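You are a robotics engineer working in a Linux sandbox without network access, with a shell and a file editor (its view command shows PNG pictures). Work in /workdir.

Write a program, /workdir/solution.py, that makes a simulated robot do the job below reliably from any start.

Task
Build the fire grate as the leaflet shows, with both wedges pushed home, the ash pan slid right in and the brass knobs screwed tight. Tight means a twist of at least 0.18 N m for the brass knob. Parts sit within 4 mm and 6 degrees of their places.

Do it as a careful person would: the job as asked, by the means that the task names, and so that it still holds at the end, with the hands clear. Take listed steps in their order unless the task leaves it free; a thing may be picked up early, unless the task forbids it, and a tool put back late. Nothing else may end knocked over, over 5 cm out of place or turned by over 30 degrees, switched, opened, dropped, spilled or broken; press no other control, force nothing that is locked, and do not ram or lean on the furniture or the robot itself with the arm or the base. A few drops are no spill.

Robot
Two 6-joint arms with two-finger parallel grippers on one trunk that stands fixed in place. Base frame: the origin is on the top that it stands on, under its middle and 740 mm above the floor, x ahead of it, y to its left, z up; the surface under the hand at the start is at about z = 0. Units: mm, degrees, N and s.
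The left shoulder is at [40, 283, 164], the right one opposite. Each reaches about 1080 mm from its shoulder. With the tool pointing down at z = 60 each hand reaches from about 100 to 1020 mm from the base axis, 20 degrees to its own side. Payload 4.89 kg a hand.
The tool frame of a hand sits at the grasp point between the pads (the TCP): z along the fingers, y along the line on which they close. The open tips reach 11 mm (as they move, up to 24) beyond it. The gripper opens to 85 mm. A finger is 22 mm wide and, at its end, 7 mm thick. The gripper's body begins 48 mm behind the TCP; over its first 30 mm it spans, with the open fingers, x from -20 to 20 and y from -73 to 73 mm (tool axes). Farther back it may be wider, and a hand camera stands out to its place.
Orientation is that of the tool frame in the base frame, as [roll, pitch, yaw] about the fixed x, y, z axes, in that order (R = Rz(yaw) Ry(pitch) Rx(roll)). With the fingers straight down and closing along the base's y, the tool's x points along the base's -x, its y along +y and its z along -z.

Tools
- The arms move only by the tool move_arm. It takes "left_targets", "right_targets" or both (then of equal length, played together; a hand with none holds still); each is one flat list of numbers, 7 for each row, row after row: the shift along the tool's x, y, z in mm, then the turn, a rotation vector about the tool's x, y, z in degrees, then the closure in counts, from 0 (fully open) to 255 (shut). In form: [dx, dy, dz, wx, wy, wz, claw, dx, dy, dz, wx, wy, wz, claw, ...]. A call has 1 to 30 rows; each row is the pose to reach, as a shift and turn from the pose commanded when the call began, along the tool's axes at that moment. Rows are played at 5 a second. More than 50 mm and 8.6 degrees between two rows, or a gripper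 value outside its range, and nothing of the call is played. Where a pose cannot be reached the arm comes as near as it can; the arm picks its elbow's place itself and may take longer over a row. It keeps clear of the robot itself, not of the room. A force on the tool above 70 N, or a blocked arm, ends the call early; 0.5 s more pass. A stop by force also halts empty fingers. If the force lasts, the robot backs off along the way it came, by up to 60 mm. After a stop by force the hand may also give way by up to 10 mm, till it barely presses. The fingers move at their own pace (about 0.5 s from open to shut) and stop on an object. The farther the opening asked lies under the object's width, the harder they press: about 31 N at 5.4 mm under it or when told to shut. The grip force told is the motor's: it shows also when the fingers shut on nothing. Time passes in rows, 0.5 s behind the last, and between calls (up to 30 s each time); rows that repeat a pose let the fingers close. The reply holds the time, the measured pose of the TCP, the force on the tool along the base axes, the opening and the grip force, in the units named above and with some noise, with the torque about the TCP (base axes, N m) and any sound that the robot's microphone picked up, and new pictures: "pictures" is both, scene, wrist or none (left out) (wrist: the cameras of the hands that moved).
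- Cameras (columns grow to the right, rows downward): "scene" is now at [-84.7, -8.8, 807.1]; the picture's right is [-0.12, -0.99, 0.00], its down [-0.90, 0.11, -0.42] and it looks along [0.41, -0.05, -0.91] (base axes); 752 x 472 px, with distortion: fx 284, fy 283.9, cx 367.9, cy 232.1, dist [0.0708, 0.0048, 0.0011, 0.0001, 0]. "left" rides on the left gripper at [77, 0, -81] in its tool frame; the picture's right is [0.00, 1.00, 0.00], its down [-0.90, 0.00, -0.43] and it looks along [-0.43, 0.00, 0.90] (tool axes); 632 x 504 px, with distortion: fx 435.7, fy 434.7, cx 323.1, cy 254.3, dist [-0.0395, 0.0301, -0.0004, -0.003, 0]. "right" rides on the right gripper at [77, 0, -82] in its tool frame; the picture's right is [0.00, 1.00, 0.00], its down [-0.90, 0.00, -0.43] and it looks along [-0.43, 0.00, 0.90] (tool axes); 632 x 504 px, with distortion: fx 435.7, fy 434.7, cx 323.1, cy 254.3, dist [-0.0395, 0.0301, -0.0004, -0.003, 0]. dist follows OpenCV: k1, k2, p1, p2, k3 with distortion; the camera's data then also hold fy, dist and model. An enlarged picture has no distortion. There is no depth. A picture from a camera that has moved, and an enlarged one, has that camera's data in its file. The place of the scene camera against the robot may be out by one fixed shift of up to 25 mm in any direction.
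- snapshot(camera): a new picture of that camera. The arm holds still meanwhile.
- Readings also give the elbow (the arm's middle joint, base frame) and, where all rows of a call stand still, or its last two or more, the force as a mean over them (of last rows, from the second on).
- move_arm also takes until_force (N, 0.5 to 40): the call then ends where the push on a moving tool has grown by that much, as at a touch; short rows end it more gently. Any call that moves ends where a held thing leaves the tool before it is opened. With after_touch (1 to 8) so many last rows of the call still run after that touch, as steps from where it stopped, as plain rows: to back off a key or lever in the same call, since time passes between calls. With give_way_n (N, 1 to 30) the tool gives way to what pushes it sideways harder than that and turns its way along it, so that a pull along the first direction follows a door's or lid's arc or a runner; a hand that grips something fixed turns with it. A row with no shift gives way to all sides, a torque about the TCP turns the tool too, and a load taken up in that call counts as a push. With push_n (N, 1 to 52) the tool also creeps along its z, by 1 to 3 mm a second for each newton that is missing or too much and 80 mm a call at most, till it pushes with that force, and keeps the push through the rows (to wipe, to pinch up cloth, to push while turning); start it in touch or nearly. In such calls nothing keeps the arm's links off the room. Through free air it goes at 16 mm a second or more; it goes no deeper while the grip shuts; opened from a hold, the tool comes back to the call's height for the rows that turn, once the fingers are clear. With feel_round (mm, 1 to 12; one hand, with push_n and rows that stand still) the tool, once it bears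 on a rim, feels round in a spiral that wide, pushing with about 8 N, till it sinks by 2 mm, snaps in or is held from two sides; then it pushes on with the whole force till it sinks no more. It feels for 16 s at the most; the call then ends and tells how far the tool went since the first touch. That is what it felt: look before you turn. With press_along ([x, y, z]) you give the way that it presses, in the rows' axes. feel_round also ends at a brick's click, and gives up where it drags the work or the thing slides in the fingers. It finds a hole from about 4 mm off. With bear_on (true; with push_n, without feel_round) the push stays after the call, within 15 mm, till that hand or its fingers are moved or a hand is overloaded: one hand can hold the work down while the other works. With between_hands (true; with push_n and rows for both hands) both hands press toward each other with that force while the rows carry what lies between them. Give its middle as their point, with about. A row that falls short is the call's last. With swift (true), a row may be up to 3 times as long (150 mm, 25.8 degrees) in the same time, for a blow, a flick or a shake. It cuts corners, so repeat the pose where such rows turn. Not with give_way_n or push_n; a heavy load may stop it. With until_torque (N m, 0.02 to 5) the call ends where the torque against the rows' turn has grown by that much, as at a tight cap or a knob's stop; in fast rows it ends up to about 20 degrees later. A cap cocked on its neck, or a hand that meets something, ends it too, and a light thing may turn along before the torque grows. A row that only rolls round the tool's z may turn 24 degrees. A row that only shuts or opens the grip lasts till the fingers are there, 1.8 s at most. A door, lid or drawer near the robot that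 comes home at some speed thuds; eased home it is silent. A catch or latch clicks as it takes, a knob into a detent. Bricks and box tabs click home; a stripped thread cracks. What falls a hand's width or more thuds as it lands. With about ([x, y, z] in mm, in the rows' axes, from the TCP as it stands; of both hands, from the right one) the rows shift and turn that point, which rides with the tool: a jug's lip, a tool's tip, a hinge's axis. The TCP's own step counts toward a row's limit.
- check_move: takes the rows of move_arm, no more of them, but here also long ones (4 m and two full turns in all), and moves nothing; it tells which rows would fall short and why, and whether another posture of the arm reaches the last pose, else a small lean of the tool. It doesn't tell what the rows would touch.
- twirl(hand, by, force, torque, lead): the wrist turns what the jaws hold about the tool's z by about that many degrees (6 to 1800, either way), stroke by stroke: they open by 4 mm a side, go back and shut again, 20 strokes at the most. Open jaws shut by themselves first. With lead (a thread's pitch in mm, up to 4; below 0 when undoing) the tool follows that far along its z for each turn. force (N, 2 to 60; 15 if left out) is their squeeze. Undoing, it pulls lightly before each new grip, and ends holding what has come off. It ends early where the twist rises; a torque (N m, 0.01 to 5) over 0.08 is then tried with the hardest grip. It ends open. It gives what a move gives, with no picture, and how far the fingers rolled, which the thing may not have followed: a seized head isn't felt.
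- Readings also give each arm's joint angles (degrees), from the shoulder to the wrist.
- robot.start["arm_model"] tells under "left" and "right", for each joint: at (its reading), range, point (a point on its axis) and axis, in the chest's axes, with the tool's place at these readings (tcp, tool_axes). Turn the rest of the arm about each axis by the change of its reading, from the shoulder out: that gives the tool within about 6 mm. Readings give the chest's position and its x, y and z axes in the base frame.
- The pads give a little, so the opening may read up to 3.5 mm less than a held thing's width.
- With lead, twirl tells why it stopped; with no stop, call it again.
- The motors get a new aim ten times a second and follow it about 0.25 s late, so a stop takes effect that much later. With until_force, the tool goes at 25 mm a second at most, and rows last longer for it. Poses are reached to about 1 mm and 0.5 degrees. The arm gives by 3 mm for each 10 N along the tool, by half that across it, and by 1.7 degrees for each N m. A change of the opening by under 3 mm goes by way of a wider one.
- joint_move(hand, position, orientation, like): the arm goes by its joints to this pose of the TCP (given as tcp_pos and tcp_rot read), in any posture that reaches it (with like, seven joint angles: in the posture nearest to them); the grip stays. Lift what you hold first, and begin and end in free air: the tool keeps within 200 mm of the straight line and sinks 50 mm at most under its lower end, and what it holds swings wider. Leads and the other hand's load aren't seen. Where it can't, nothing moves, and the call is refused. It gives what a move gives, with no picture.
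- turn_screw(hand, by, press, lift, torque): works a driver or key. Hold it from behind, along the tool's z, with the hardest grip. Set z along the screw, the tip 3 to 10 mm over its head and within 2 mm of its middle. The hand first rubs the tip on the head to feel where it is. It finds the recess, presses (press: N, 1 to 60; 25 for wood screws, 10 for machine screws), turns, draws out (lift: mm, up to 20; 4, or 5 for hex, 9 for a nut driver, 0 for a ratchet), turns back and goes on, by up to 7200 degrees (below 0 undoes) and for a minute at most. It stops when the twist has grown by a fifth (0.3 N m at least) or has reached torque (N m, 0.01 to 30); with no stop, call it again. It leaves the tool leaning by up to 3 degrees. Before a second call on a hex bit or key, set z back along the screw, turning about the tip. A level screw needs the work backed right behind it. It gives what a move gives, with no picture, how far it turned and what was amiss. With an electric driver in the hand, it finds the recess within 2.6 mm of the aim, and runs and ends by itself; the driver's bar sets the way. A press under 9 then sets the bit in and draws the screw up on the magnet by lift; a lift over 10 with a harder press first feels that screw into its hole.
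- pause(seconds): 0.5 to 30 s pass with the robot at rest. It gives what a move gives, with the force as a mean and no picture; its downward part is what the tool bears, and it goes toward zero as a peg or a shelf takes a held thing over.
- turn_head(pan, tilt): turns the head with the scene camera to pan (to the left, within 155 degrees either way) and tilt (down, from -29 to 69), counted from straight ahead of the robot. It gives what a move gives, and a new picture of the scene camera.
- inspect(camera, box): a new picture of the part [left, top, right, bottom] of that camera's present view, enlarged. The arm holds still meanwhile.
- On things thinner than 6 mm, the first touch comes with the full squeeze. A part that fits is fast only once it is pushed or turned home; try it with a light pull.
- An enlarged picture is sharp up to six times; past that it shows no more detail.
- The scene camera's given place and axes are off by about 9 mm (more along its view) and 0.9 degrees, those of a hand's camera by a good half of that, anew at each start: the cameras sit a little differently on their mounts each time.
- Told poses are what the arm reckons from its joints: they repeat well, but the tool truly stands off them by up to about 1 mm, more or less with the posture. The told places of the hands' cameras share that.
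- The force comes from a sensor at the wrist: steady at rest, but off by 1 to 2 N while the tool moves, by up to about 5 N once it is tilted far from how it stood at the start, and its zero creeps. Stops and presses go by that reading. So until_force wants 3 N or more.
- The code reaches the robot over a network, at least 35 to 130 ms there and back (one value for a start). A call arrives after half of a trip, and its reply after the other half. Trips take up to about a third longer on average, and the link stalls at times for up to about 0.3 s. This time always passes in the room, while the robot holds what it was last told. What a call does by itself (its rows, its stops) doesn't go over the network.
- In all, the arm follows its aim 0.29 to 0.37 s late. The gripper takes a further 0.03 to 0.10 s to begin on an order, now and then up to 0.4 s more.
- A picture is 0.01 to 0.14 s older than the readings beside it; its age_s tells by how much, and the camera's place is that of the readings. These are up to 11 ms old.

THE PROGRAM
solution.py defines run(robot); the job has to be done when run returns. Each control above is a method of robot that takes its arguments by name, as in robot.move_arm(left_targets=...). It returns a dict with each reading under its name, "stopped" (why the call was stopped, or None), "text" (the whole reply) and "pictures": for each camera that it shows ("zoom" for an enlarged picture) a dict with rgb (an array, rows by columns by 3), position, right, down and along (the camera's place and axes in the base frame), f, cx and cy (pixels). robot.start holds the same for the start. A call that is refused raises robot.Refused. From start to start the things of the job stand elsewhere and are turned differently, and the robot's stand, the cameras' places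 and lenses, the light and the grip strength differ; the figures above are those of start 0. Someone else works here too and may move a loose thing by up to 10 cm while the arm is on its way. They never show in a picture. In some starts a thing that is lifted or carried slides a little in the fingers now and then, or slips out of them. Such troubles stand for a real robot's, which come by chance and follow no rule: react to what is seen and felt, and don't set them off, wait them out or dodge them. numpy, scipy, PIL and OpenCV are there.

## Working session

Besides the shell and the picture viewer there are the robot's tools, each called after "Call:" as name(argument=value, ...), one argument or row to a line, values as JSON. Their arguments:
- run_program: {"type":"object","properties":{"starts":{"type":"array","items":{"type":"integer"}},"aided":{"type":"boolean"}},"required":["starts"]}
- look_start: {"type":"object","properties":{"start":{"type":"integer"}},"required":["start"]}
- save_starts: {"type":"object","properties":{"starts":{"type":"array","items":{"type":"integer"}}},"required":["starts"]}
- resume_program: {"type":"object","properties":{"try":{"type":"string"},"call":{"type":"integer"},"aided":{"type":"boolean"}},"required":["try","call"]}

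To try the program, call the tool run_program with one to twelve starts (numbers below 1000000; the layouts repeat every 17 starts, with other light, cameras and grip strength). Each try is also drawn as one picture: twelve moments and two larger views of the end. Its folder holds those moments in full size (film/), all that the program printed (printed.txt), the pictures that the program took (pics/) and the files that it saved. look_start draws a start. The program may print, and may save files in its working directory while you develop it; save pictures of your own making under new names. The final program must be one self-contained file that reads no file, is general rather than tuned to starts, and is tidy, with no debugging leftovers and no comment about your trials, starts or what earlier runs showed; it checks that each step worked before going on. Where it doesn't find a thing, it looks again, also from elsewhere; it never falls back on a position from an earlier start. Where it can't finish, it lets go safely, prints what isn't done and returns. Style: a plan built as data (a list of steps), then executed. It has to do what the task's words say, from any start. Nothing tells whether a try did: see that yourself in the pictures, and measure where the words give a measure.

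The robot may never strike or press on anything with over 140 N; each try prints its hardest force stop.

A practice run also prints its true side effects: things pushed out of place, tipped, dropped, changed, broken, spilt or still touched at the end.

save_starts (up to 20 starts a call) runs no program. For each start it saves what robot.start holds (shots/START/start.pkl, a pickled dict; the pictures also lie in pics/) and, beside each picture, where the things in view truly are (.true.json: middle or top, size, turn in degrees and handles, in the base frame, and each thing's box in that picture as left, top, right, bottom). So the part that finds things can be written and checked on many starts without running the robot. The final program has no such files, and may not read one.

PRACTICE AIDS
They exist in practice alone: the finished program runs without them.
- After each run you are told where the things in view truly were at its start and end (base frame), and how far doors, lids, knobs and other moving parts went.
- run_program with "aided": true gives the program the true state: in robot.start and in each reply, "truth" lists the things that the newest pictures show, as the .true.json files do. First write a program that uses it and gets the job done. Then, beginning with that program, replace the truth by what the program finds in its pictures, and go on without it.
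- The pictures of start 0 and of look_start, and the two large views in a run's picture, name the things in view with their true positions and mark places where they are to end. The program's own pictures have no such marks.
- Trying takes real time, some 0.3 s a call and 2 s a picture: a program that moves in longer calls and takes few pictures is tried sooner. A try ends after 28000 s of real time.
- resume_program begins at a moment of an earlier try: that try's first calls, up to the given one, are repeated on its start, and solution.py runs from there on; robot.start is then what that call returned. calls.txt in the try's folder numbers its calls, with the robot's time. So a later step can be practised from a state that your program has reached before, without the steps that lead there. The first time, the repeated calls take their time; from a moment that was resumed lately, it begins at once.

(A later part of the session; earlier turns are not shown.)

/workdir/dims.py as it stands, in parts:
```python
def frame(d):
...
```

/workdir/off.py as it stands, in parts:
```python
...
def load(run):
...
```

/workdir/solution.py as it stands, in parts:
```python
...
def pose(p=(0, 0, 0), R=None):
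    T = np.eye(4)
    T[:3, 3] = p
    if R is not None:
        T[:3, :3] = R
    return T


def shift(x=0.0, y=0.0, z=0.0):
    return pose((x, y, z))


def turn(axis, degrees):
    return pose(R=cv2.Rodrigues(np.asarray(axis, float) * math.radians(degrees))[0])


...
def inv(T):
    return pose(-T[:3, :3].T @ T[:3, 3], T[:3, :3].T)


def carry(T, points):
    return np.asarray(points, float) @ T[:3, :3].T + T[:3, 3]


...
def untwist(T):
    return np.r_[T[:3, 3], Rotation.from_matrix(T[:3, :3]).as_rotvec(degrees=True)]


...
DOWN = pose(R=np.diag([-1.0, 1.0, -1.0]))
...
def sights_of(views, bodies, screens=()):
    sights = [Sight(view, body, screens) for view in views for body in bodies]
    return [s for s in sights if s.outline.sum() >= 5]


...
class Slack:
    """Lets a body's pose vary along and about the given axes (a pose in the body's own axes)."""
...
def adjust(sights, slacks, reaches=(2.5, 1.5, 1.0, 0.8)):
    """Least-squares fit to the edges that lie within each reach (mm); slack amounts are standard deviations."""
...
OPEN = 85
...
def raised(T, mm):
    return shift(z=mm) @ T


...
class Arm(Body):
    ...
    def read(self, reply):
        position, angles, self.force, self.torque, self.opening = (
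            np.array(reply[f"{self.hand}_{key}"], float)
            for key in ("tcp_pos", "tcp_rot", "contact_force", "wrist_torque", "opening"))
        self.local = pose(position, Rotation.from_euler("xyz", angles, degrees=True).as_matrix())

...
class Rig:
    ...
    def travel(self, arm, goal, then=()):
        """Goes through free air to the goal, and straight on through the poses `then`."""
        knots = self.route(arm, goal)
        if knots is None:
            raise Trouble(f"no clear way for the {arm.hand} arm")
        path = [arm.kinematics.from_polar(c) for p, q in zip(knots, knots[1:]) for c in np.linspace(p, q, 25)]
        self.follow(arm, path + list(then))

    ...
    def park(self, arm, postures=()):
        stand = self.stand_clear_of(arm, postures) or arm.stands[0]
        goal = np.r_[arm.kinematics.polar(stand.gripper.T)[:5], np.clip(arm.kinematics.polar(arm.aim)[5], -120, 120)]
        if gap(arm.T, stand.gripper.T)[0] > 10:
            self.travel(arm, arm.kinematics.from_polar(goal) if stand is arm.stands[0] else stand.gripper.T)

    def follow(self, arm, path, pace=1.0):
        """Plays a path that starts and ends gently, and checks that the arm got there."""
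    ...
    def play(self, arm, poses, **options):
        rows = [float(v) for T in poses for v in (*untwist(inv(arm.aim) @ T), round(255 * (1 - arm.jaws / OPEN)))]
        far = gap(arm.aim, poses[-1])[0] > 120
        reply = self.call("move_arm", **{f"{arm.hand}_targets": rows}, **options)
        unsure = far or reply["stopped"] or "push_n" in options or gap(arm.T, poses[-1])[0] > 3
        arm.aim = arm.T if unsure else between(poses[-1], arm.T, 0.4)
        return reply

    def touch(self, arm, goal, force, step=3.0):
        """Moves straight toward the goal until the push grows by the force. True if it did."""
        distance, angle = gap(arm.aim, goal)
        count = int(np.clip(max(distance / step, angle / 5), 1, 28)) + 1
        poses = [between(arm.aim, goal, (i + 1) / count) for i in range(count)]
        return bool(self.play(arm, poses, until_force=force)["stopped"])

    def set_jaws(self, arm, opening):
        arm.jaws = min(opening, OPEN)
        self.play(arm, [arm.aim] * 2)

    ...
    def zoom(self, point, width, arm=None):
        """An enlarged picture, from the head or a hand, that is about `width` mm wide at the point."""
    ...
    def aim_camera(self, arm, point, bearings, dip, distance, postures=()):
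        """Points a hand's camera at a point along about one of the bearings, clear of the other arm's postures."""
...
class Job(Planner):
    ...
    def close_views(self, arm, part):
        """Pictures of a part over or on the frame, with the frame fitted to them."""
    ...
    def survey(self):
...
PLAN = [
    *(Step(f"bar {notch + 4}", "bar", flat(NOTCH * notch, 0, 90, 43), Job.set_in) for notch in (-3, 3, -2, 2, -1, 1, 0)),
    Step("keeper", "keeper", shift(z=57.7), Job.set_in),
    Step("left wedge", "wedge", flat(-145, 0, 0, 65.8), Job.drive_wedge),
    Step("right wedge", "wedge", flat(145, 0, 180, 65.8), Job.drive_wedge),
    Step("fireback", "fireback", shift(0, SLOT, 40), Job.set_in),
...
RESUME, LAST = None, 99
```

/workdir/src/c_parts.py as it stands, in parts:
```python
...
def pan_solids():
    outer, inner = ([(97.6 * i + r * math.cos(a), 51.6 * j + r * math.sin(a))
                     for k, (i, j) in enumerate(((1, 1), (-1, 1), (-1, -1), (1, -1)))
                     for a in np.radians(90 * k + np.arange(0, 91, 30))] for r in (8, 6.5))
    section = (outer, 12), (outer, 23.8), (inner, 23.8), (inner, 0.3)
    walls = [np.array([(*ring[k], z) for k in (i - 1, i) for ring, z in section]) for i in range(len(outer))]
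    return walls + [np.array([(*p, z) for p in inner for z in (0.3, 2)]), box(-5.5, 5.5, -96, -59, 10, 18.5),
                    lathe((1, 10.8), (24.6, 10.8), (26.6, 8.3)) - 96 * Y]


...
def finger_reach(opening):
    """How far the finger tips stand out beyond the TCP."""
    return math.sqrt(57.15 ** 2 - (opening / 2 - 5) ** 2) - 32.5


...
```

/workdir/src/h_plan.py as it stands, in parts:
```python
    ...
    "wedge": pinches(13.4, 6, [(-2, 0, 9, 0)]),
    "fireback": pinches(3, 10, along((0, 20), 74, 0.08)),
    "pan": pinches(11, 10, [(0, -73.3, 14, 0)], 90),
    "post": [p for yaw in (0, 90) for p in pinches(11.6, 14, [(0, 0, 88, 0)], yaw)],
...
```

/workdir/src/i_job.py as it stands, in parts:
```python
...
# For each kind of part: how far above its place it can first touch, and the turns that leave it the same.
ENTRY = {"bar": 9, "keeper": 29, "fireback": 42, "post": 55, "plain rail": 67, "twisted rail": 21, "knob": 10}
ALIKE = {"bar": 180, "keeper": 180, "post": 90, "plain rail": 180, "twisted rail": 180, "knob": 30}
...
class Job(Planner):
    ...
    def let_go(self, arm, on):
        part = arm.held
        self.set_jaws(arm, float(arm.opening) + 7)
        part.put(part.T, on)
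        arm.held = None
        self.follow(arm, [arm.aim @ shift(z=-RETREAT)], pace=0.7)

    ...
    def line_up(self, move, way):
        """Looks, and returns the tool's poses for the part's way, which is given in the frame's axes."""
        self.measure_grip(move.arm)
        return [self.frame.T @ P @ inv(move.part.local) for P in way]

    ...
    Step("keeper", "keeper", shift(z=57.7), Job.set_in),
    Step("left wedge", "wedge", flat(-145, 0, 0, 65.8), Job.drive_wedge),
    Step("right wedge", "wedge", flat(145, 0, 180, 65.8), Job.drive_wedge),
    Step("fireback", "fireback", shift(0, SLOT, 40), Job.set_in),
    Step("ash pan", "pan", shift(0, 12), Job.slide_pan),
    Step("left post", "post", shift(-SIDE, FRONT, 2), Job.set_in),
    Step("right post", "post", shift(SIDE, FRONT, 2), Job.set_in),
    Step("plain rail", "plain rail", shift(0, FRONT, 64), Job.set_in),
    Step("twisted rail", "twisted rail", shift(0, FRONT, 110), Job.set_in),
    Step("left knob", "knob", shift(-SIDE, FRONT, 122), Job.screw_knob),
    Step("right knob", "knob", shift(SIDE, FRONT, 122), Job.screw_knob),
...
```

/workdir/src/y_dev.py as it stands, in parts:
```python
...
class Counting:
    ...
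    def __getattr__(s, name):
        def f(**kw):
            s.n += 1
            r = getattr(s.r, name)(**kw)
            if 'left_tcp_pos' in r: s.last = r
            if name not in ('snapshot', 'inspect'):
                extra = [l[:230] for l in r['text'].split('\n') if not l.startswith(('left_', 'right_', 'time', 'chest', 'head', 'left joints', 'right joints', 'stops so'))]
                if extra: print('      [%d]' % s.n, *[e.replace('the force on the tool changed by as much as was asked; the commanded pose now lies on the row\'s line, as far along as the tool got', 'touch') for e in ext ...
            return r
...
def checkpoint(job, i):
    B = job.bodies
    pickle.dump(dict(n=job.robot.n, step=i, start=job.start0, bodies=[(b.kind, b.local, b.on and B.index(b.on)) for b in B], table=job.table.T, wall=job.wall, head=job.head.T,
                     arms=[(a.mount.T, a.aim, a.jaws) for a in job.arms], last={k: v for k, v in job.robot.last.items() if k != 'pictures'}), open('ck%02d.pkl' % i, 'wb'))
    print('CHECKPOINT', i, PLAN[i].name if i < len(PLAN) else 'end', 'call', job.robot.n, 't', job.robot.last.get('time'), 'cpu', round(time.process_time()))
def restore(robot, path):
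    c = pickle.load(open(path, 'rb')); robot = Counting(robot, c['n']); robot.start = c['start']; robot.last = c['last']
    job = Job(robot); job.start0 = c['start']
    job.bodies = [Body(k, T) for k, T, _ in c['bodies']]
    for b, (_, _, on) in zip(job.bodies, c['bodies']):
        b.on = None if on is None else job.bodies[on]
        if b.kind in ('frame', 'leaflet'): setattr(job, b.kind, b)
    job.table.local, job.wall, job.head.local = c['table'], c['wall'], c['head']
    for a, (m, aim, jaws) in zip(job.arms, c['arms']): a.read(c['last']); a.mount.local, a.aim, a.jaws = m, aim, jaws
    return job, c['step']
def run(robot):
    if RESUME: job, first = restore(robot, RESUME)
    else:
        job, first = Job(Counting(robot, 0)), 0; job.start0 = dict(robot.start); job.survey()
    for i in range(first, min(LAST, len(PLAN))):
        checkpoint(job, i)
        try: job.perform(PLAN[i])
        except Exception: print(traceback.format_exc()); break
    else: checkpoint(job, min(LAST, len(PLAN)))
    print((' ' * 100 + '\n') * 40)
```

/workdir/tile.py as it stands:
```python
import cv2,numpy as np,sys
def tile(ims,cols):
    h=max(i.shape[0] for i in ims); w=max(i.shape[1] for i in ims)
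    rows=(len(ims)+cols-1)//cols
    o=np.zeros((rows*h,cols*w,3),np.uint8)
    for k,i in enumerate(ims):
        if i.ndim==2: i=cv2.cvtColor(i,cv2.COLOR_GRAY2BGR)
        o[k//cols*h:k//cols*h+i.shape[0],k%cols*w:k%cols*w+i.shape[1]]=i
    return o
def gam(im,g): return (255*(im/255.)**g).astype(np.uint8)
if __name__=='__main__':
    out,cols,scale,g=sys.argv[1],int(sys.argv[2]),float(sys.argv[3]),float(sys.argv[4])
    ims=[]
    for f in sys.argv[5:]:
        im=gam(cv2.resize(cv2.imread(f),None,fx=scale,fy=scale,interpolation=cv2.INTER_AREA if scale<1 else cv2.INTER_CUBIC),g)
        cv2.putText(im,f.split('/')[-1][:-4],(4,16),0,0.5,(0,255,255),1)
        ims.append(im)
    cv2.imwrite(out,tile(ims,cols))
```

View /workdir/v/a.jpg

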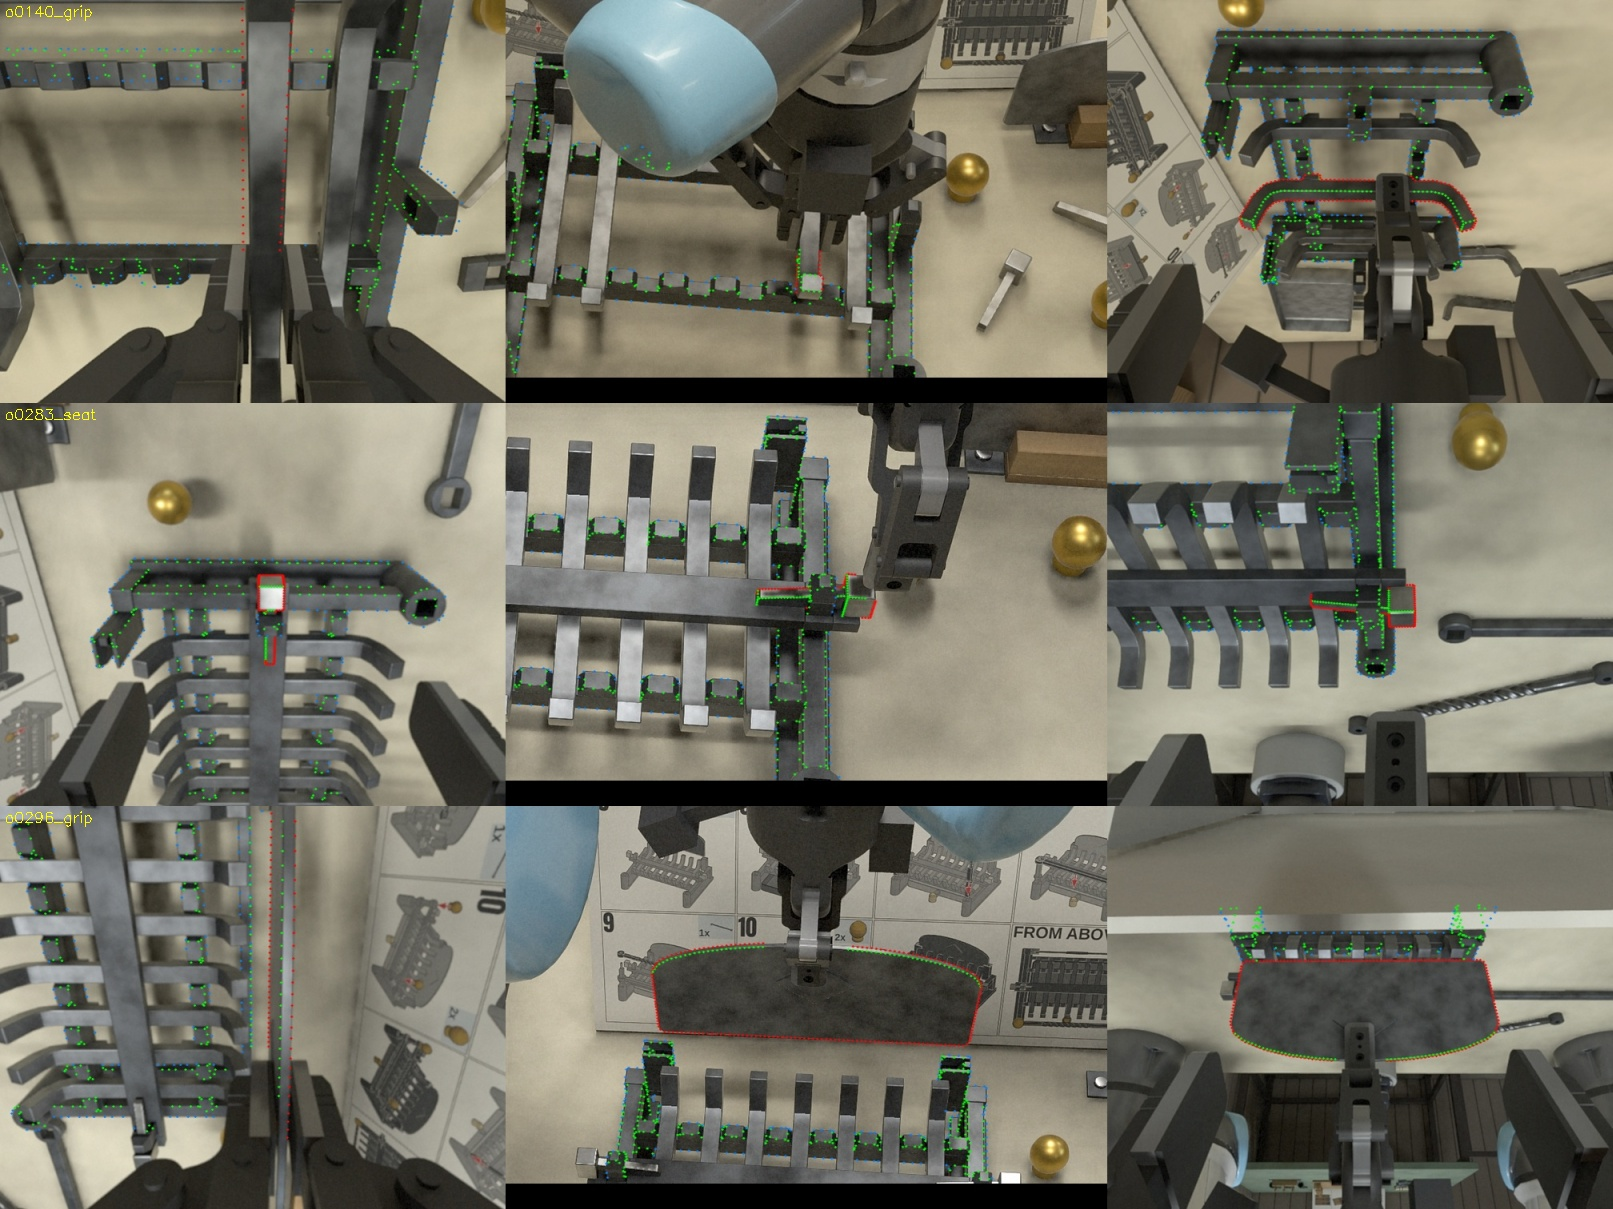

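```bash
cd /workdir; sed -i 's/"fireback": pinches(3, /"fireback": pinches(5, /; s/"pan": pinches(11, /"pan": pinches(14, /; s/box(-5.5, 5.5, -96, -59, 10, 18.5)/box(-6.7, 6.7, -96, -59, 10, 18.5)/' src/h_plan.py src/c_parts.py
python3 - <<'EOF'
p='/workdir/src/y_dev.py'; s=open(p).read()
s=s.replace("            if 'left_tcp_pos' in r: s.last = r\n","""            if 'left_tcp_pos' in r: s.last = r
            with open('log.pkl', 'ab') as fh: pickle.dump((s.n, name, kw, {k: ({c: {a: b for a, b in p.items() if a != 'rgb'} for c, p in v.items()} if k == 'pictures' else v) for k, v in r.items()}), fh)
""")
s=s.replace("job.start0 = dict(robot.start); job.survey()","job.start0 = dict(robot.start); pickle.dump(job.start0, open('start.pkl', 'wb')); job.survey()")
s=s.replace("    for i in range(first, min(LAST, len(PLAN))):","    if 'experiment' in globals(): experiment(job)\n    for i in range(first, min(LAST, len(PLAN))):")
s=s.replace("start=job.start0, ","").replace("robot.start = c['start'];","c['start'] = pickle.load(open(os.path.dirname(path) + '/start.pkl', 'rb')) if 'start' not in c else c['start']; pickle.dump(c['start'], open('start.pkl', 'wb')); robot.start = c['start'];")
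open(p,'w').write(s)
EOF
cat > mk.sh <<'EOF'
#!/bin/bash
# usage: mk.sh [checkpoint|-] [last step] [extra file]
cd /workdir; R=None; [ -n "$1" ] && [ "$1" != - ] && R="'/workdir/$1'"
(cat src/[a-w]_*.py src/y_dev.py $3; echo "RESUME, LAST = $R, ${2:-99}") > solution.py; python3 -c "exec(open('solution.py').read())"
EOF
cat > src/x7.py <<'EOF'
def experiment(job):
    for arm, sx in ((job.arms[1], 1), (job.arms[0], -1)):
        job.park(arm.other)
        F = job.frame.T
        w = min((b for b in job.bodies if b.kind == 'wedge'), key=lambda b: -sx * b.local[0, 3])
        x0 = abs(w.local[0, 3]); print('wedge at', w.local[:3, 3])
        tool = F @ shift(sx * (116.2 + x0 + 6.8) / 2, 0, 77.5) @ turn(Z, 90) @ DOWN @ shift(z=-finger_reach(30))
        arm.jaws = 44
        job.travel(arm, raised(tool, 50), [raised(tool, 12)])
        job.touch(arm, tool, 5); job.say(arm, 'down', untwist(inv(tool) @ arm.T))
        for o in (33, 30, 27, 0, 40, 0):
            job.set_jaws(arm, o); job.say(arm, 'squeeze', o, job.robot.last[arm.hand + '_finger_force'])
        job.set_jaws(arm, 44)
        job.follow(arm, [raised(tool, 70)]); job.set_jaws(arm, OPEN)
        job.watched = False
        views = job.close_views(arm, w); sights = sights_of(views, [w], job.bodies)
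        adjust(sights, [Slack(w, (4, 2, 2, 2, 2, 2), pose(w.shape.middle))], (4, 2.5, 1.5, 1)); job.note('seat', views, [w, job.frame], untwist(w.local))
        F = job.frame.T
        tool = F @ shift(w.local[0, 3] + 2 * sx, 0, 69) @ turn(Z, 90 + 90 * sx) @ DOWN @ shift(z=-finger_reach(14))
        arm.jaws = 26
        job.travel(arm, raised(tool, 50), [raised(tool, 12)])
        job.touch(arm, tool, 5); job.set_jaws(arm, 0); T = arm.aim
        for k in (0, 1, 2, 3, 4, 5, 2, 0, -1, -2, -3, -4, 0):
            job.play(arm, [pose(k * sx * F[:3, 0]) @ T] * 3); arm.aim = pose(k * sx * F[:3, 0]) @ T
            job.say(arm, 'pull', k, untwist(inv(T) @ arm.T)[:3])
        job.set_jaws(arm, 26); job.follow(arm, [raised(tool, 90)]); job.set_jaws(arm, OPEN)
    arm = job.arms[1]; job.park(arm.other)
    p = carry(job.leaflet.T, (25, -160, 45))
    if job.aim_camera(arm, p, [0], 40, 260):
        cv2.imwrite('above.png', job.zoom(p, 120, arm).rgb[..., ::-1])
EOF
./mk.sh runs/010_start12/ck10.pkl 99 src/x7.py
```

```text
(no output)
```

Call:
resume_program(
  try="runs/010_start12",
  call=283,
  aided=true,
)

```text
start 12: the program ran to its end; ended at 820 s after 155 calls; force stops 0; side effects: grate post is still touched; picture: runs/011_start12/film.png
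truly, at the start (base frame, mm): grate frame middle [367.0, 32.0, 44.0], turned -89.0 degrees; grate bar middle [313.0, 434.0, 20.0], turned -178.0 degrees; grate bar middle [307.0, 400.0, 20.0], turned 1.0 degrees; grate bar middle [190.0, 132.0, 20.0], turned 82.0 degrees; grate bar middle [186.0, 322.0, 20.0], turned 94.0 degrees; grate bar middle [302.0, 353.0, 20.0], turned 10.0 degrees; grate bar middle [316.0, 274.0, 20.0], turned 22.0 degrees; flat keeper middle [307.0, -273.0, 4.0], turned -88.0 degrees; bright wedge middle [373.0, -179.0, 9.0], turned 136.0 degrees; front post middle [445.0, -306.0, 69.0], turned -90.0 degrees; bright wedge middle [395.0, -273.0, 9.0], turned -87.0 degrees; front post middle [445.0, -364.0, 69.0], turned -90.0 degrees; plain rail middle [254.0, -273.0, 6.0], turned -90.0 degrees; twisted rail middle [132.0, -179.0, 6.0], turned -65.0 degrees; arched fireback middle [515.0, -260.0, 54.0], turned -90.0 degrees; ash pan middle [547.0, 353.0, 14.0], turned 34.0 degrees
truly, at the end (base frame, mm): grate frame middle [366.0, 33.0, 44.0], turned -89.0 degrees; grate bar middle [371.0, 64.0, 63.0], turned -179.0 degrees; grate bar middle [373.0, -30.0, 63.0], turned 1.0 degrees; grate bar middle [372.0, 1.0, 63.0], turned 1.0 degrees; grate bar middle [371.0, 95.0, 63.0], turned -179.0 degrees; grate bar middle [371.0, 33.0, 63.0], turned 1.0 degrees; grate bar middle [373.0, -61.0, 63.0], turned 1.0 degrees; grate bar middle [370.0, 126.0, 63.0], turned 1.0 degrees; flat keeper middle [372.0, 32.0, 62.0], turned -89.0 degrees; bright wedge middle [370.0, 152.0, 75.0], turned 91.0 degrees; front post middle [272.0, 153.0, 140.0], turned -89.0 degrees; bright wedge middle [374.0, -87.0, 75.0], turned -89.0 degrees; front post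 middle [445.0, -364.0, 69.0], turned -90.0 degrees; plain rail middle [254.0, -273.0, 6.0], turned -90.0 degrees; twisted rail middle [132.0, -179.0, 6.0], turned -65.0 degrees; arched fireback middle [465.0, 34.0, 86.0], turned -89.0 degrees
```

```bash
cd /workdir; cat > pr.sh <<'EOF'
#!/bin/bash
# usage: pr.sh run [from-pattern]
sed -n "/${2:-.}/,\$p" /workdir/runs/$1/printed.txt | grep -v '^ *$' | grep -v '^  File\|^    [a-z].*(\|^ *[~^]\|Traceback\|     frame \|  down \|  lifted \|: touch$' | tr -s ' ' | cut -c1-${W:-190}
EOF
chmod +x pr.sh; ./pr.sh 011_start12; ls runs/011_start12
```

```text
wedge at [139.8 -0.4 65.9]
 squeeze 287 33 0.0 F [0.2 0.3 0.4] M [-4. 3. 0.] w 33.6
 squeeze 288 30 1.3 F [ 0.1 -1.9 1. ] M [-6. -1. 1.] w 30.8
 squeeze 289 27 10.6 F [ 0.2 -3.7 1.1] M [ 4. 0. -4.] w 30.0
 squeeze 290 0 42.8 F [ 0.2 5.2 -0.1] M [24. 2. -5.] w 25.6
 squeeze 291 40 0.0 F [0. 0.2 0.3] M [-4. 0. 0.] w 40.0
 squeeze 292 0 42.6 F [0.5 0.6 0.6] M [-12. -5. -2.] w 25.6
 seat 297 [138.7 -1.1 65.5 2. 2.4 179.7]
 pull 301 0 [ 0.3 0.3 -0.1] F [-0.8 -1.3 1.4] M [-6. 2. 1.] w 14.0
 pull 302 1 [ 0.4 0.3 -0.1] F [-0.2 3.3 0.7] M [-6. 6. 0.] w 14.0
 pull 303 2 [ 0.5 0.2 -0.1] F [0. 2.9 0.7] M [-3. 7. 1.] w 14.0
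 pull 304 3 [ 0.6 0.1 -0.1] F [-0.4 6.7 0.6] M [-7. 6. 0.] w 14.0
 pull 305 4 [ 0.9 -0. -0.1] F [-0.8 10.1 0.7] M [-4. 7. 1.] w 14.0
 pull 306 5 [ 1.3 -0.1 -0. ] F [-1.2 13.3 0.8] M [1. 7. 2.] w 14.0
 pull 307 2 [ 1.2 -0.2 -0. ] F [-0.7 3.6 0.7] M [-3. 1. 1.] w 14.0
 pull 308 0 [ 1.1 -0.2 -0.1] F [ 0.1 -3.6 1.1] M [5. 3. 0.] w 14.0
 pull 309 -1 [ 1.1 -0.2 -0.1] F [ 0.6 -7.1 1. ] M [ 4. 7. -1.] w 14.0
 pull 310 -2 [ 0.9 -0.3 -0.1] F [ -1.8 -10.3 2.4] M [-2. 7. 2.] w 14.0
 pull 311 -3 [ 0.7 -0.2 -0.3] F [ 0.8 -12.9 2. ] M [-8. 1. -1.] w 14.0
 pull 312 -4 [ 0.4 -0.4 -0.3] F [ -1.8 -13.5 2.8] M [-5. 2. 2.] w 14.0
 pull 313 0 [ 0.5 -0.4 -0.2] F [-0.2 0. 0.5] M [-21. -4. 0.] w 14.0
wedge at [-141. 0.4 66. ]
 squeeze 320 33 2.2 F [ 0.3 3.3 -1.1] M [-4. -2. 1.] w 33.6
 squeeze 321 30 8.2 F [ 0.3 2.9 -2.2] M [-11. -4. -2.] w 32.8
 squeeze 322 27 15.2 F [ 0.6 0.3 -3. ] M [-12. 2. -6.] w 30.4
 squeeze 323 0 43.1 F [ 0.2 -9. -1.4] M [-58. -2. -5.] w 25.6
 squeeze 324 40 0.0 F [-0.2 0.6 0. ] M [-8. -3. 1.] w 40.0
 squeeze 325 0 42.4 F [-0.1 1.2 1. ] M [-8. 6. 0.] w 25.6
 seat 330 [-139.8 -0.3 65.6 -1. -0.9 0.7]
 pull 334 0 [ 0.2 0.3 -0.3] F [0.9 2.1 0.5] M [-9. -6. 3.] w 14.0
 pull 335 1 [ 0.3 0.3 -0.2] F [ 0.7 -2.5 -0.2] M [-7. -9. 3.] w 14.0
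 pull 336 2 [ 0.3 0.2 -0.2] F [ 1.1 -6.4 -0.2] M [-4. -9. 3.] w 14.0
 pull 337 3 [ 0.4 0.2 -0.2] F [ 1.5 -9.9 -0.1] M [ -6. -10. 3.] w 14.0
 pull 338 4 [ 0.5 0.1 -0.2] F [ 1.6 -13.6 0. ] M [-15. -12. 4.] w 14.0
 pull 339 5 [ 1.9 -0.5 0.1] F [ 0.9 -12.9 0. ] M [-27. -7. 3.] w 14.0
 pull 340 2 [ 1.7 -0.5 0.1] F [ 0.8 -2.9 0.1] M [-28. -8. 2.] w 14.0
 pull 341 0 [ 1.6 -0.5 0. ] F [0.2 4.4 0.6] M [-23. -3. 1.] w 14.0
 pull 342 -1 [ 1.5 -0.5 0. ] F [-0.5 8.5 0.8] M [-18. -5. 0.] w 14.0
 pull 343 -2 [ 1.4 -0.3 -0.2] F [-1. 11.7 1.4] M [-9. -5. 0.] w 14.0
 pull 344 -3 [ 1.3 -0.2 -0.2] F [-1.4 15. 1.7] M [-2. -1. -2.] w 14.0
 pull 345 -4 [ 0.9 -0.2 -0.2] F [-1.7 16.8 2.3] M [ 5. 2. -3.] w 14.0
 pull 346 0 [ 1. -0.2 -0.2] F [-0.2 3.8 0.8] M [12. -2. 1.] w 14.0
CHECKPOINT 10 fireback call 352 t 640.9 cpu 3
 move fireback [ 514. -260. 8.] right at [ 0. 0. 88.6] z [ 0. 0. -1.] x [-1. 0. 0.] open 27 cost 0.8
 look 354 0.95 [0.3 0.2 0. 0. 0. 0.1]
 grip 363 [0.88, 0.82] [-0.5 -0.3 -0.2 -0.2 0.1 -0.3]
 entry 364 [-0.8 0.1 -0.2 -0.3 -0.2 -0. ] F [ 0.2 0.6 -3.7] M [-8. 1. 0.] w 5.6
 in 365 [-0.7 0.1 -0.2 -0.2 -0.1 -0. ] F [-0.1 0.5 -2.4] M [19. 1. 1.] w 5.6
 seat 371 0.92 [ 0.5 -0. 0.4 0.1 0.1 0. ]
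CHECKPOINT 11 ash pan call 371 t 674.7 cpu 7
 move pan [533. 373. 0.] left at [ 0. -73.3 28.6] z [ 0. 0. -1.] x [0. 1. 0.] open 36 cost 1.1
 look 375 0.82 [ 0. -1.3 0. 0. 0. -0.1]
 grip 386 [0.82, 0.82] [-0.8 -0.1 1.4 -0.1 -0.2 -0.2]
 pan home 397 [ 0.3 -0.1 -0.5 -0.3 -0.3 0.3] F [-1.3 0.4 0. ] M [-7. -3. 1.] w 0.0
 seat 402 0.69 [ 0.1 0.6 -1.2 -0.3 0.5 0.5]
CHECKPOINT 12 left post call 402 t 737.9 cpu 10
 move post [ 445. -306. 4.] right at [ 0. 0. 98.6] z [ 0. 0. -1.] x [-1. 0. 0.] open 33.6 cost 1.0
 look 406 0.9 [ 1.1 -1. 0. 0. 0. 0.5]
 grip 415 [0.93, 0.87] [-0.3 -0.3 -0.1 0. -0.4 -0.2]
 entry 416 [ 0. 0.1 0.1 -0. -0.2 0. ] F [ 0.4 0.3 -0.4] M [-5. 5. -2.] w 12.0
 in 417 [ 0.1 -0.1 -16.3 0.1 0.2 0. ] F [0.3 0.1 1.1] M [-8. 7. -1.] w 12.0
 grip 421 [0.92, 0.87] [ 0.1 0. -0.2 0.1 0.1 -0.2]
 entry 422 [-0.2 0.2 0. 0. -0.2 -0.2] F [ 0.2 -0.2 -0.7] M [ 2. 1. -1.] w 12.0
 in 423 [ -0.1 -0.4 -16.7 0.1 -0.2 -0.2] F [0.3 0.2 1.5] M [-5. 5. -2.] w 12.0
 grip 427 [0.93, 0.89] [-0. 0. 0.2 0.1 -0.1 -0.1]
 entry 428 [-0.1 0.2 -0.1 -0.1 0.1 0.2] F [ 0.3 -0.3 -0.4] M [ 4. 3. -2.] w 12.0
 in 429 [ 0.3 0.2 -16.3 -0. -0. 0.2] F [-0.7 0.1 1.5] M [-7. 9. 0.] w 12.0
 [430] the right tool went since the first touch: [-1.4, -2.8, 0.0] stopped in row 3 (right hand): it sank and bears again, or is held from two sides; the commanded pose is now the measured 
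 felt 430 [ -2.6 -1.3 -16.2 -0.6 2.1 -0.4] F [0.2 0.9 1.2] M [-4. 3. -2.] w 12.0
 grip 434 [0.9, 0.85] [ 0.1 -0.1 -0.1 0.1 -0.8 -0.1]
 entry 435 [ 0. -0. 0.8 -0.1 0.1 0. ] F [ 0.2 0.5 -0.8] M [-8. 3. -1.] w 12.0
 in 436 [ 0.3 -0.2 -16.3 -0.1 0.1 0. ] F [ 0.2 -0.1 1.4] M [-3. 5. -2.] w 12.0
 [437] the right tool went since the first touch: [-0.6, -0.3, -0.1]
 felt 437 [ 0. -0.8 -16.2 -0.2 0.4 0.3] F [1.5 0. 6.9] M [-5. -6. -2.] w 12.0
<run_path>.Trouble: the post does not go in
above.png
calls.txt
ck10.pkl
ck11.pkl
ck12.pkl
film
film.png
log.pkl
o0297_seat.jpg
o0330_seat.jpg
o0354_look.jpg
o0363_grip.jpg
o0371_seat.jpg
o0375_look.jpg
o0386_grip.jpg
o0402_seat.jpg
o0406_look.jpg
o0415_grip.jpg
o0421_grip.jpg
o0427_grip.jpg
o0434_grip.jpg
pics
printed.txt
solution.py
start.pkl
```

```bash
cd /workdir; R=runs/011_start12; python3 tile.py v/a.jpg 1 0.7 1 $R/o0386_grip.jpg $R/o0402_seat.jpg $R/o0415_grip.jpg; python3 tile.py v/b.jpg 1 1.3 0.8 $R/above.png
```

```text
(no output)
```

View /workdir/v/a.jpg

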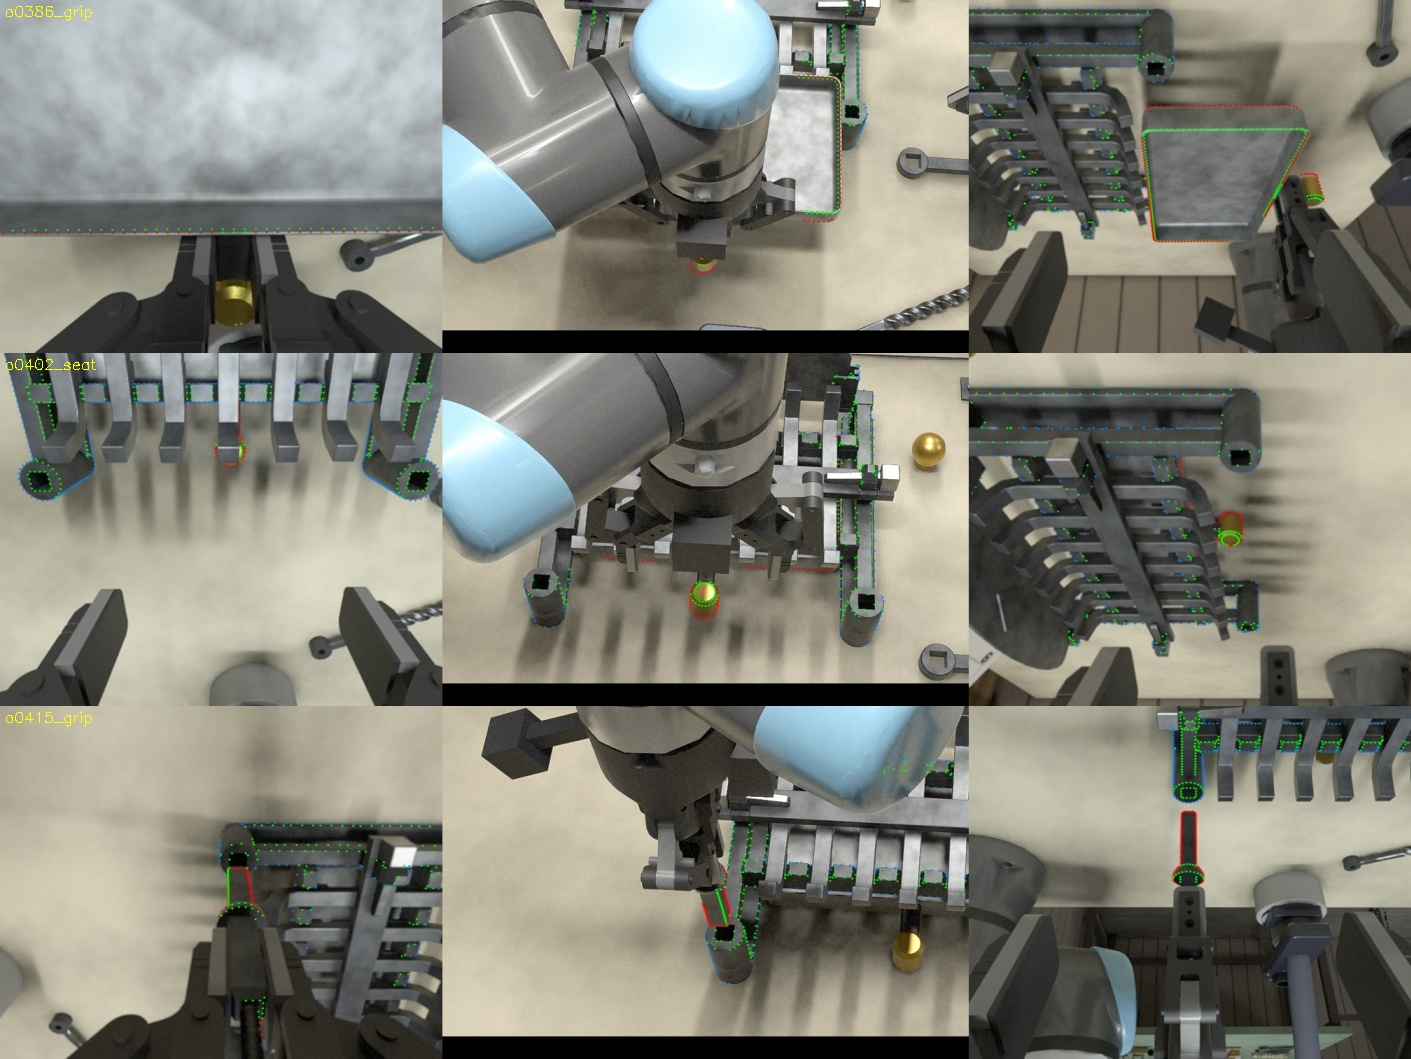

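View /workdir/v/b.jpg

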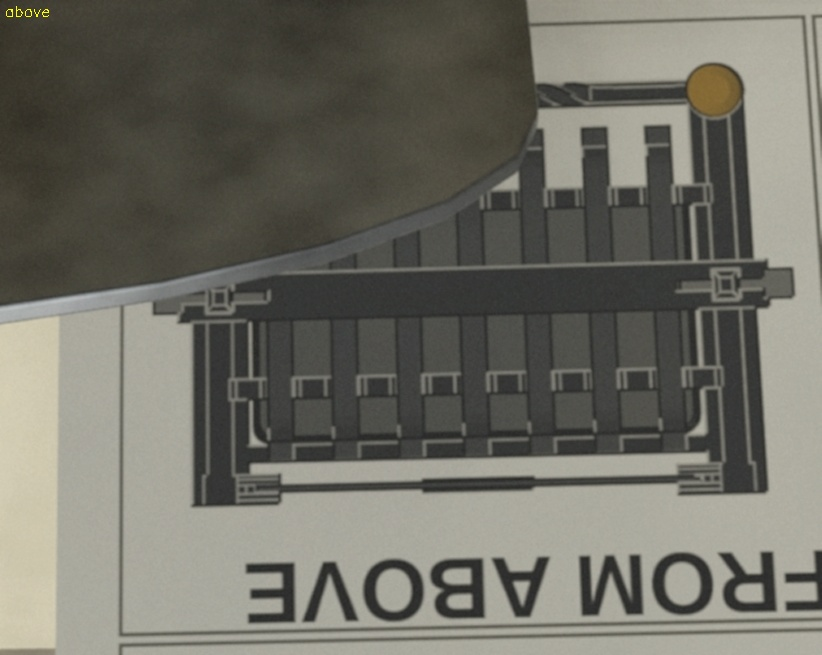

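```bash
cd /workdir; sed -i 's/FRONT, 2), Job/FRONT, 18), Job/; s/FRONT, 64)/FRONT, 80)/; s/FRONT, 110)/FRONT, 126)/; s/FRONT, 122)/FRONT, 138)/; s/flat(-145, /flat(-147, /; s/flat(145, /flat(147, /; s/"post": 55,/"post": 38,/' src/i_job.py
cat > src/x7.py <<'EOF'
def drive_wedge(self, move, way):
    arm, w = move.arm, move.part
    above, entry, home = self.line_up(move, way)
    self.follow(arm, [raised(entry, 10), entry], pace=0.4)
    inward = (self.frame.T @ way[-1])[:3, 0]
    self.touch(arm, pose(18 * inward) @ entry, 5)
    self.touch(arm, pose(-9 * inward + 0.6 * Z) @ home, 8)
    def see():
        v = [self.zoom(w.middle, 150, arm.other)]; v.append(self.zoom(w.middle, 250))
        adjust(sights_of(v, [self.frame], self.bodies), [Slack(x, (1.5, 1.5, 1.5, .05, .05, .1)) for x in v])
        keep = w.local; adjust(sights_of(v, [w], self.bodies), [Slack(w, (1, .5, 1, .5, 2, .5))]); print('     seen', untwist(inv(self.frame.T) @ w.T)); w.local = keep
    for k in np.arange(-8, 4.1, 0.75):
        T = pose(k * inward + 0.6 * Z) @ home
        self.play(arm, [T] * 4); arm.aim = T
        f = self.frame.T[:3, :3].T @ arm.force
        print('  k', k, 'x', (inv(self.frame.T) @ w.T)[:3, 3], 'F', f)
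        if abs(f[0]) > 7: break
    see()
    for k in k - np.arange(0.75, 6.1, 0.75):
        T = pose(k * inward + 0.6 * Z) @ home
        self.play(arm, [T] * 4); arm.aim = T
        print('  back', k, 'x', (inv(self.frame.T) @ w.T)[:3, 3], 'F', self.frame.T[:3, :3].T @ arm.force)
    self.touch(arm, pose(2 * inward + 0.6 * Z) @ home, 8, step=1)
    self.let_go(arm, self.frame)
PLAN = [s._replace(method=drive_wedge) if s.kind == 'wedge' else s for s in PLAN]
EOF
./mk.sh runs/010_start12/ck08.pkl 99 src/x7.py
```

```text
(no output)
```

Call:
resume_program(
  try="runs/010_start12",
  call=212,
  aided=true,
)

```text
start 12: the program ran to its end; ended at 734 s after 203 calls; force stops 0; side effects: none; picture: runs/012_start12/film.png
truly, at the start (base frame, mm): grate frame middle [367.0, 32.0, 44.0], turned -89.0 degrees; grate bar middle [313.0, 434.0, 20.0], turned -178.0 degrees; grate bar middle [307.0, 400.0, 20.0], turned 1.0 degrees; grate bar middle [190.0, 132.0, 20.0], turned 82.0 degrees; grate bar middle [186.0, 322.0, 20.0], turned 94.0 degrees; grate bar middle [302.0, 353.0, 20.0], turned 10.0 degrees; grate bar middle [316.0, 274.0, 20.0], turned 22.0 degrees; flat keeper middle [307.0, -273.0, 4.0], turned -88.0 degrees; bright wedge middle [373.0, -179.0, 9.0], turned 136.0 degrees; front post middle [445.0, -306.0, 69.0], turned -90.0 degrees; bright wedge middle [395.0, -273.0, 9.0], turned -87.0 degrees; front post middle [445.0, -364.0, 69.0], turned -90.0 degrees; plain rail middle [254.0, -273.0, 6.0], turned -90.0 degrees; twisted rail middle [132.0, -179.0, 6.0], turned -65.0 degrees; arched fireback middle [515.0, -260.0, 54.0], turned -90.0 degrees; ash pan middle [547.0, 353.0, 14.0], turned 34.0 degrees
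truly, at the end (base frame, mm): grate frame middle [367.0, 32.0, 44.0], turned -89.0 degrees; grate bar middle [372.0, 64.0, 63.0], turned -179.0 degrees; grate bar middle [373.0, -30.0, 63.0], turned 1.0 degrees; grate bar middle [373.0, 1.0, 63.0], turned 1.0 degrees; grate bar middle [371.0, 94.0, 63.0], turned -179.0 degrees; grate bar middle [372.0, 32.0, 63.0], turned 1.0 degrees; grate bar middle [373.0, -61.0, 63.0], turned 1.0 degrees; grate bar middle [371.0, 126.0, 63.0], turned 1.0 degrees; flat keeper middle [373.0, 33.0, 62.0], turned -89.0 degrees; bright wedge middle [371.0, 154.0, 75.0], turned 91.0 degrees; front post middle [273.0, 153.0, 83.0], turned 1.0 degrees; bright wedge middle [373.0, -90.0, 75.0], turned -89.0 degrees; front post middle [277.0, -91.0, 83.0], turned -89.0 degrees; plain rail middle [254.0, -273.0, 6.0], turned -90.0 degrees; twisted rail middle [132.0, -179.0, 6.0], turned -65.0 degrees; arched fireback middle [465.0, 33.0, 86.0], turned -89.0 degrees
```

```bash
cd /workdir; ./pr.sh 012_start12
```

```text
CHECKPOINT 8 left wedge call 212 t 378.1 cpu 1
 move wedge [ 359. -165. 0.] left at [-2. 0. 27.6] z [ 0. 0. -1.] x [-1. 0. 0.] open 22.4 cost 2.8
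 look 215 0.93 [-0.8 -0.8 0. 0. 0. 0.6]
 grip 224 [0.9, 0.88] [-0.3 -0.3 -0.7 0.2 -0.2 0.3]
 k -8.0 x [-151.9 0.3 66.5] F [-0.7 -0.6 0.2]
 k -7.25 x [-151.9 0.3 66.5] F [-0.5 -0.7 -0.2]
 k -6.5 x [-151.1 0.4 66.5] F [-0.8 -0.8 0. ]
 k -5.75 x [-150. 0.1 66.6] F [-0.5 -0.7 0.2]
 k -5.0 x [-150. 0.1 66.6] F [-0.6 -0.7 0. ]
 k -4.25 x [-148.9 0.1 66.7] F [-0.6 -1. 0. ]
 k -3.5 x [-147.9 -0. 66.6] F [-0.6 -1. -0.1]
 k -2.75 x [-146.9 0.1 66.7] F [-0.4 -0.8 0.1]
 k -2.0 x [-146.9 0.1 66.7] F [-0.3 -0.7 -0.2]
 k -1.25 x [-146. 0.1 66.6] F [-0.7 -0.9 0.2]
 k -0.5 x [-144.9 0. 66.7] F [-0.5 -0.8 0.2]
 k 0.25 x [-144.9 0. 66.7] F [-0.5 -1. 0. ]
 k 1.0 x [-144. 0. 66.6] F [-0.8 -0.7 0.2]
 k 1.75 x [-143.1 -0.1 66.6] F [-2.6 -0.8 0.1]
 k 2.5 x [-142.7 -0. 66.6] F [-3.8 -1. 0.2]
 k 3.25 x [-142.6 0.2 66.6] F [-4.7 -0.8 0.3]
 k 4.0 x [-141.9 0.1 66.5] F [-6.4 -0.9 0.4]
 seen [-142.2 0.2 66.3 -0.1 -0.1 0.5]
 back 3.25 x [-141.9 -0. 66.5] F [-1.3 -0.7 0. ]
 back 2.5 x [-141.8 0.1 66.5] F [-1.3 -0.6 -0.1]
 back 1.75 x [-142. -0. 66.5] F [ 1.9 -0.1 -0.1]
 back 1.0 x [-143.8 -0.2 66.5] F [-0.7 -0.3 0.5]
 back 0.25 x [-144.8 -0.2 66.9] F [-0.2 -0.5 0.3]
 back -0.5 x [-144.8 -0.2 66.9] F [-0.5 -0.4 0.4]
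 back -1.25 x [-145.7 -0.1 66.8] F [ 0.3 -2.8 0.2]
 back -2.0 x [-146.7 -0. 66.8] F [-0.1 -0.7 0.1]
 seat 261 0.96 [ 3.7 0.1 0.5 -1.1 0.2 0.7]
CHECKPOINT 9 right wedge call 261 t 456.4 cpu 3
 move wedge [ 397. -294. 0.] right at [ 9.2 0. 28.3] z [-0.5 0. -0.9] x [-0.9 0. 0.5] open 27.4 cost 4.0
 look 264 0.85 [-2.3 0.6 0. 0. 0. 0.8]
 move wedge [ 380. -154. 0.] right at [-2. 0. 27.6] z [ 0. 0. -1.] x [-1. 0. 0.] open 35.4 cost 2.0
 look 275 0.93 [2.5 0.1 0. 0. 0. 0.2]
 grip 285 [0.96, 0.9] [-0.1 -0.1 0.4 0.1 -0.8 -0. ]
 k -8.0 x [151.7 -0.1 66.6] F [0.2 0.3 0.9]
 k -7.25 x [151.6 -0.1 66.6] F [-0.1 0.3 0.8]
 k -6.5 x [150.6 -0.2 66.8] F [-0.1 0.3 0.6]
 k -5.75 x [149.8 0.5 66.8] F [0. 0.2 0.4]
 k -5.0 x [149. 0.3 66.6] F [0.1 0.2 0.5]
 k -4.25 x [149. 0.3 66.6] F [0.1 0.3 0.4]
 k -3.5 x [148. 0.4 66.6] F [-0.2 -0.1 0.3]
 k -2.75 x [146.9 0.2 66.7] F [ 0.2 -0. 0.8]
 k -2.0 x [146. 0.2 66.8] F [ 0.8 -0. 0.3]
 k -1.25 x [145.9 0.1 66.7] F [ 0.3 -0.4 0.2]
 k -0.5 x [145.4 0.2 66.8] F [2.7 0.6 0.4]
 k 0.25 x [144.9 0.1 66.7] F [3.1 0.6 0.2]
 k 1.0 x [144.4 -0.2 66.6] F [3.5 0.8 0.3]
 k 1.75 x [144. -0.2 66.5] F [3.5 0.5 0.7]
 k 2.5 x [143.1 -0.1 66.3] F [3.9 0.5 0.1]
 k 3.25 x [142.3 0. 66.2] F [5.9 1. 0.8]
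 k 4.0 x [141.9 -0.1 66.2] F [4.7 0.7 0.6]
 seen [141.7 -0.2 66.1 0. -0. 180. ]
 back 3.25 x [141.4 0. 66.2] F [3.7 0.4 0.4]
 back 2.5 x [141.3 0. 66.2] F [0.7 0.4 0.3]
 back 1.75 x [141.5 0. 66.2] F [-2.6 0.1 0.1]
 back 1.0 x [143.7 0.2 66.4] F [1.8 0.3 1.2]
 back 0.25 x [143.7 0.2 66.4] F [0. 0.2 0.2]
 back -0.5 x [144.7 0.2 66.4] F [-0.7 0. 0.8]
 back -1.25 x [145.7 0.1 66.5] F [-0.4 0.4 0.9]
 back -2.0 x [146.3 0.2 66.4] F [-0.3 0.3 0.3]
 seat 322 0.93 [ 3.4 0.2 0.4 -0. 0.1 0.1]
CHECKPOINT 10 fireback call 322 t 563.0 cpu 6
 move fireback [ 514. -260. 8.] right at [ 0. 0. 88.6] z [ 0. 0. -1.] x [-1. 0. 0.] open 27 cost 0.8
 look 326 0.96 [0.2 0.1 0. 0. 0. 0.1]
 grip 335 [0.9, 0.85] [-0.3 -0.4 -0.5 -0. -0.2 -0.3]
 entry 336 [-0.2 -0.2 -0.4 -0.1 -0.2 -0.4] F [ 0.4 0.8 -4. ] M [-11. 6. 1.] w 5.6
 in 337 [ 0. -0. -0.5 -0.1 -0.2 0.1] F [ 0.3 -0.5 -2.4] M [ 4. -1. -4.] w 5.6
 seat 343 0.81 [ 0.1 -0.2 0.4 0.1 0.2 0. ]
CHECKPOINT 11 ash pan call 343 t 601.2 cpu 10
 move pan [533. 373. 0.] left at [ 0. -73.3 28.6] z [ 0. 0. -1.] x [0. 1. 0.] open 36 cost 1.1
 look 347 0.81 [ 0.1 -1.3 0. 0. 0. -0.1]
 grip 358 [0.83, 0.82] [-0.5 0.1 0.2 0. -0.2 -0. ]
 pan home 369 [ 0.5 -0.3 -0.3 -0.2 -0.1 0.3] F [-1.7 0.2 0.1] M [-7. 0. 0.] w 0.0
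 seat 374 0.75 [-0.8 0.7 -1.3 -0.3 0.7 0.7]
CHECKPOINT 12 left post call 374 t 663.9 cpu 12
 move post [ 445. -306. 4.] right at [ 0. 0. 98.6] z [ 0. 0. -1.] x [-1. 0. 0.] open 33.6 cost 0.9
 look 378 0.87 [ 1.1 -0.7 0. 0. 0. 0.9]
 grip 387 [0.97, 0.92] [ 0.3 -0.5 -0.3 0.3 0.2 0.3]
 entry 388 [ 0.5 -0. -0.2 0.3 -0. -0. ] F [ 0.3 0.4 -0.6] M [-7. 3. 0.] w 12.0
 in 389 [ 0.3 0.2 -0.1 -0.1 0.1 -0. ] F [0.3 0.1 1.7] M [-6. 6. -1.] w 12.0
 seat 395 0.96 [-0.2 -0.3 0.3 -0.2 -0. 90.5]
CHECKPOINT 13 right post call 395 t 701.0 cpu 13
 move post [ 445. -364. 4.] right at [ 0. 0. 98.6] z [ 0. 0. -1.] x [-1. 0. 0.] open 33.6 cost 0.8
 look 398 0.85 [ 0.8 -0.5 0. 0. 0. 1.5]
 grip 407 [0.95, 0.9] [ 0.1 -0.3 -0.3 0.1 0.4 -0. ]
 entry 408 [-0.3 0.3 -0.5 -0.1 0.3 0.1] F [ 0.3 0.3 -0.7] M [-3. 4. 0.] w 12.0
 in 409 [-0.2 0.2 -0.3 -0. 0.3 0.1] F [0.2 0.1 1.8] M [-4. 7. -2.] w 12.0
 seat 415 0.94 [-0.4 -0.1 -0.2 -0.2 0.1 0.4]
CHECKPOINT 14 plain rail call 415 t 733.8 cpu 15
 move plain rail [ 255. -274. 0.] left at [ 0. 0. 26.1] z [ 0. 0. -1.] x [ 1. -0. 0.] open 33.4 cost 1.9
 + [Posture(arm, T, move.width, (part.kind, inv(move.hold)))
 for T in (*lifting(tool, move.lift), *(P @ move.hold for P in move.way.poses))])
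<run_path>.Trouble: no clear way for the right arm
```

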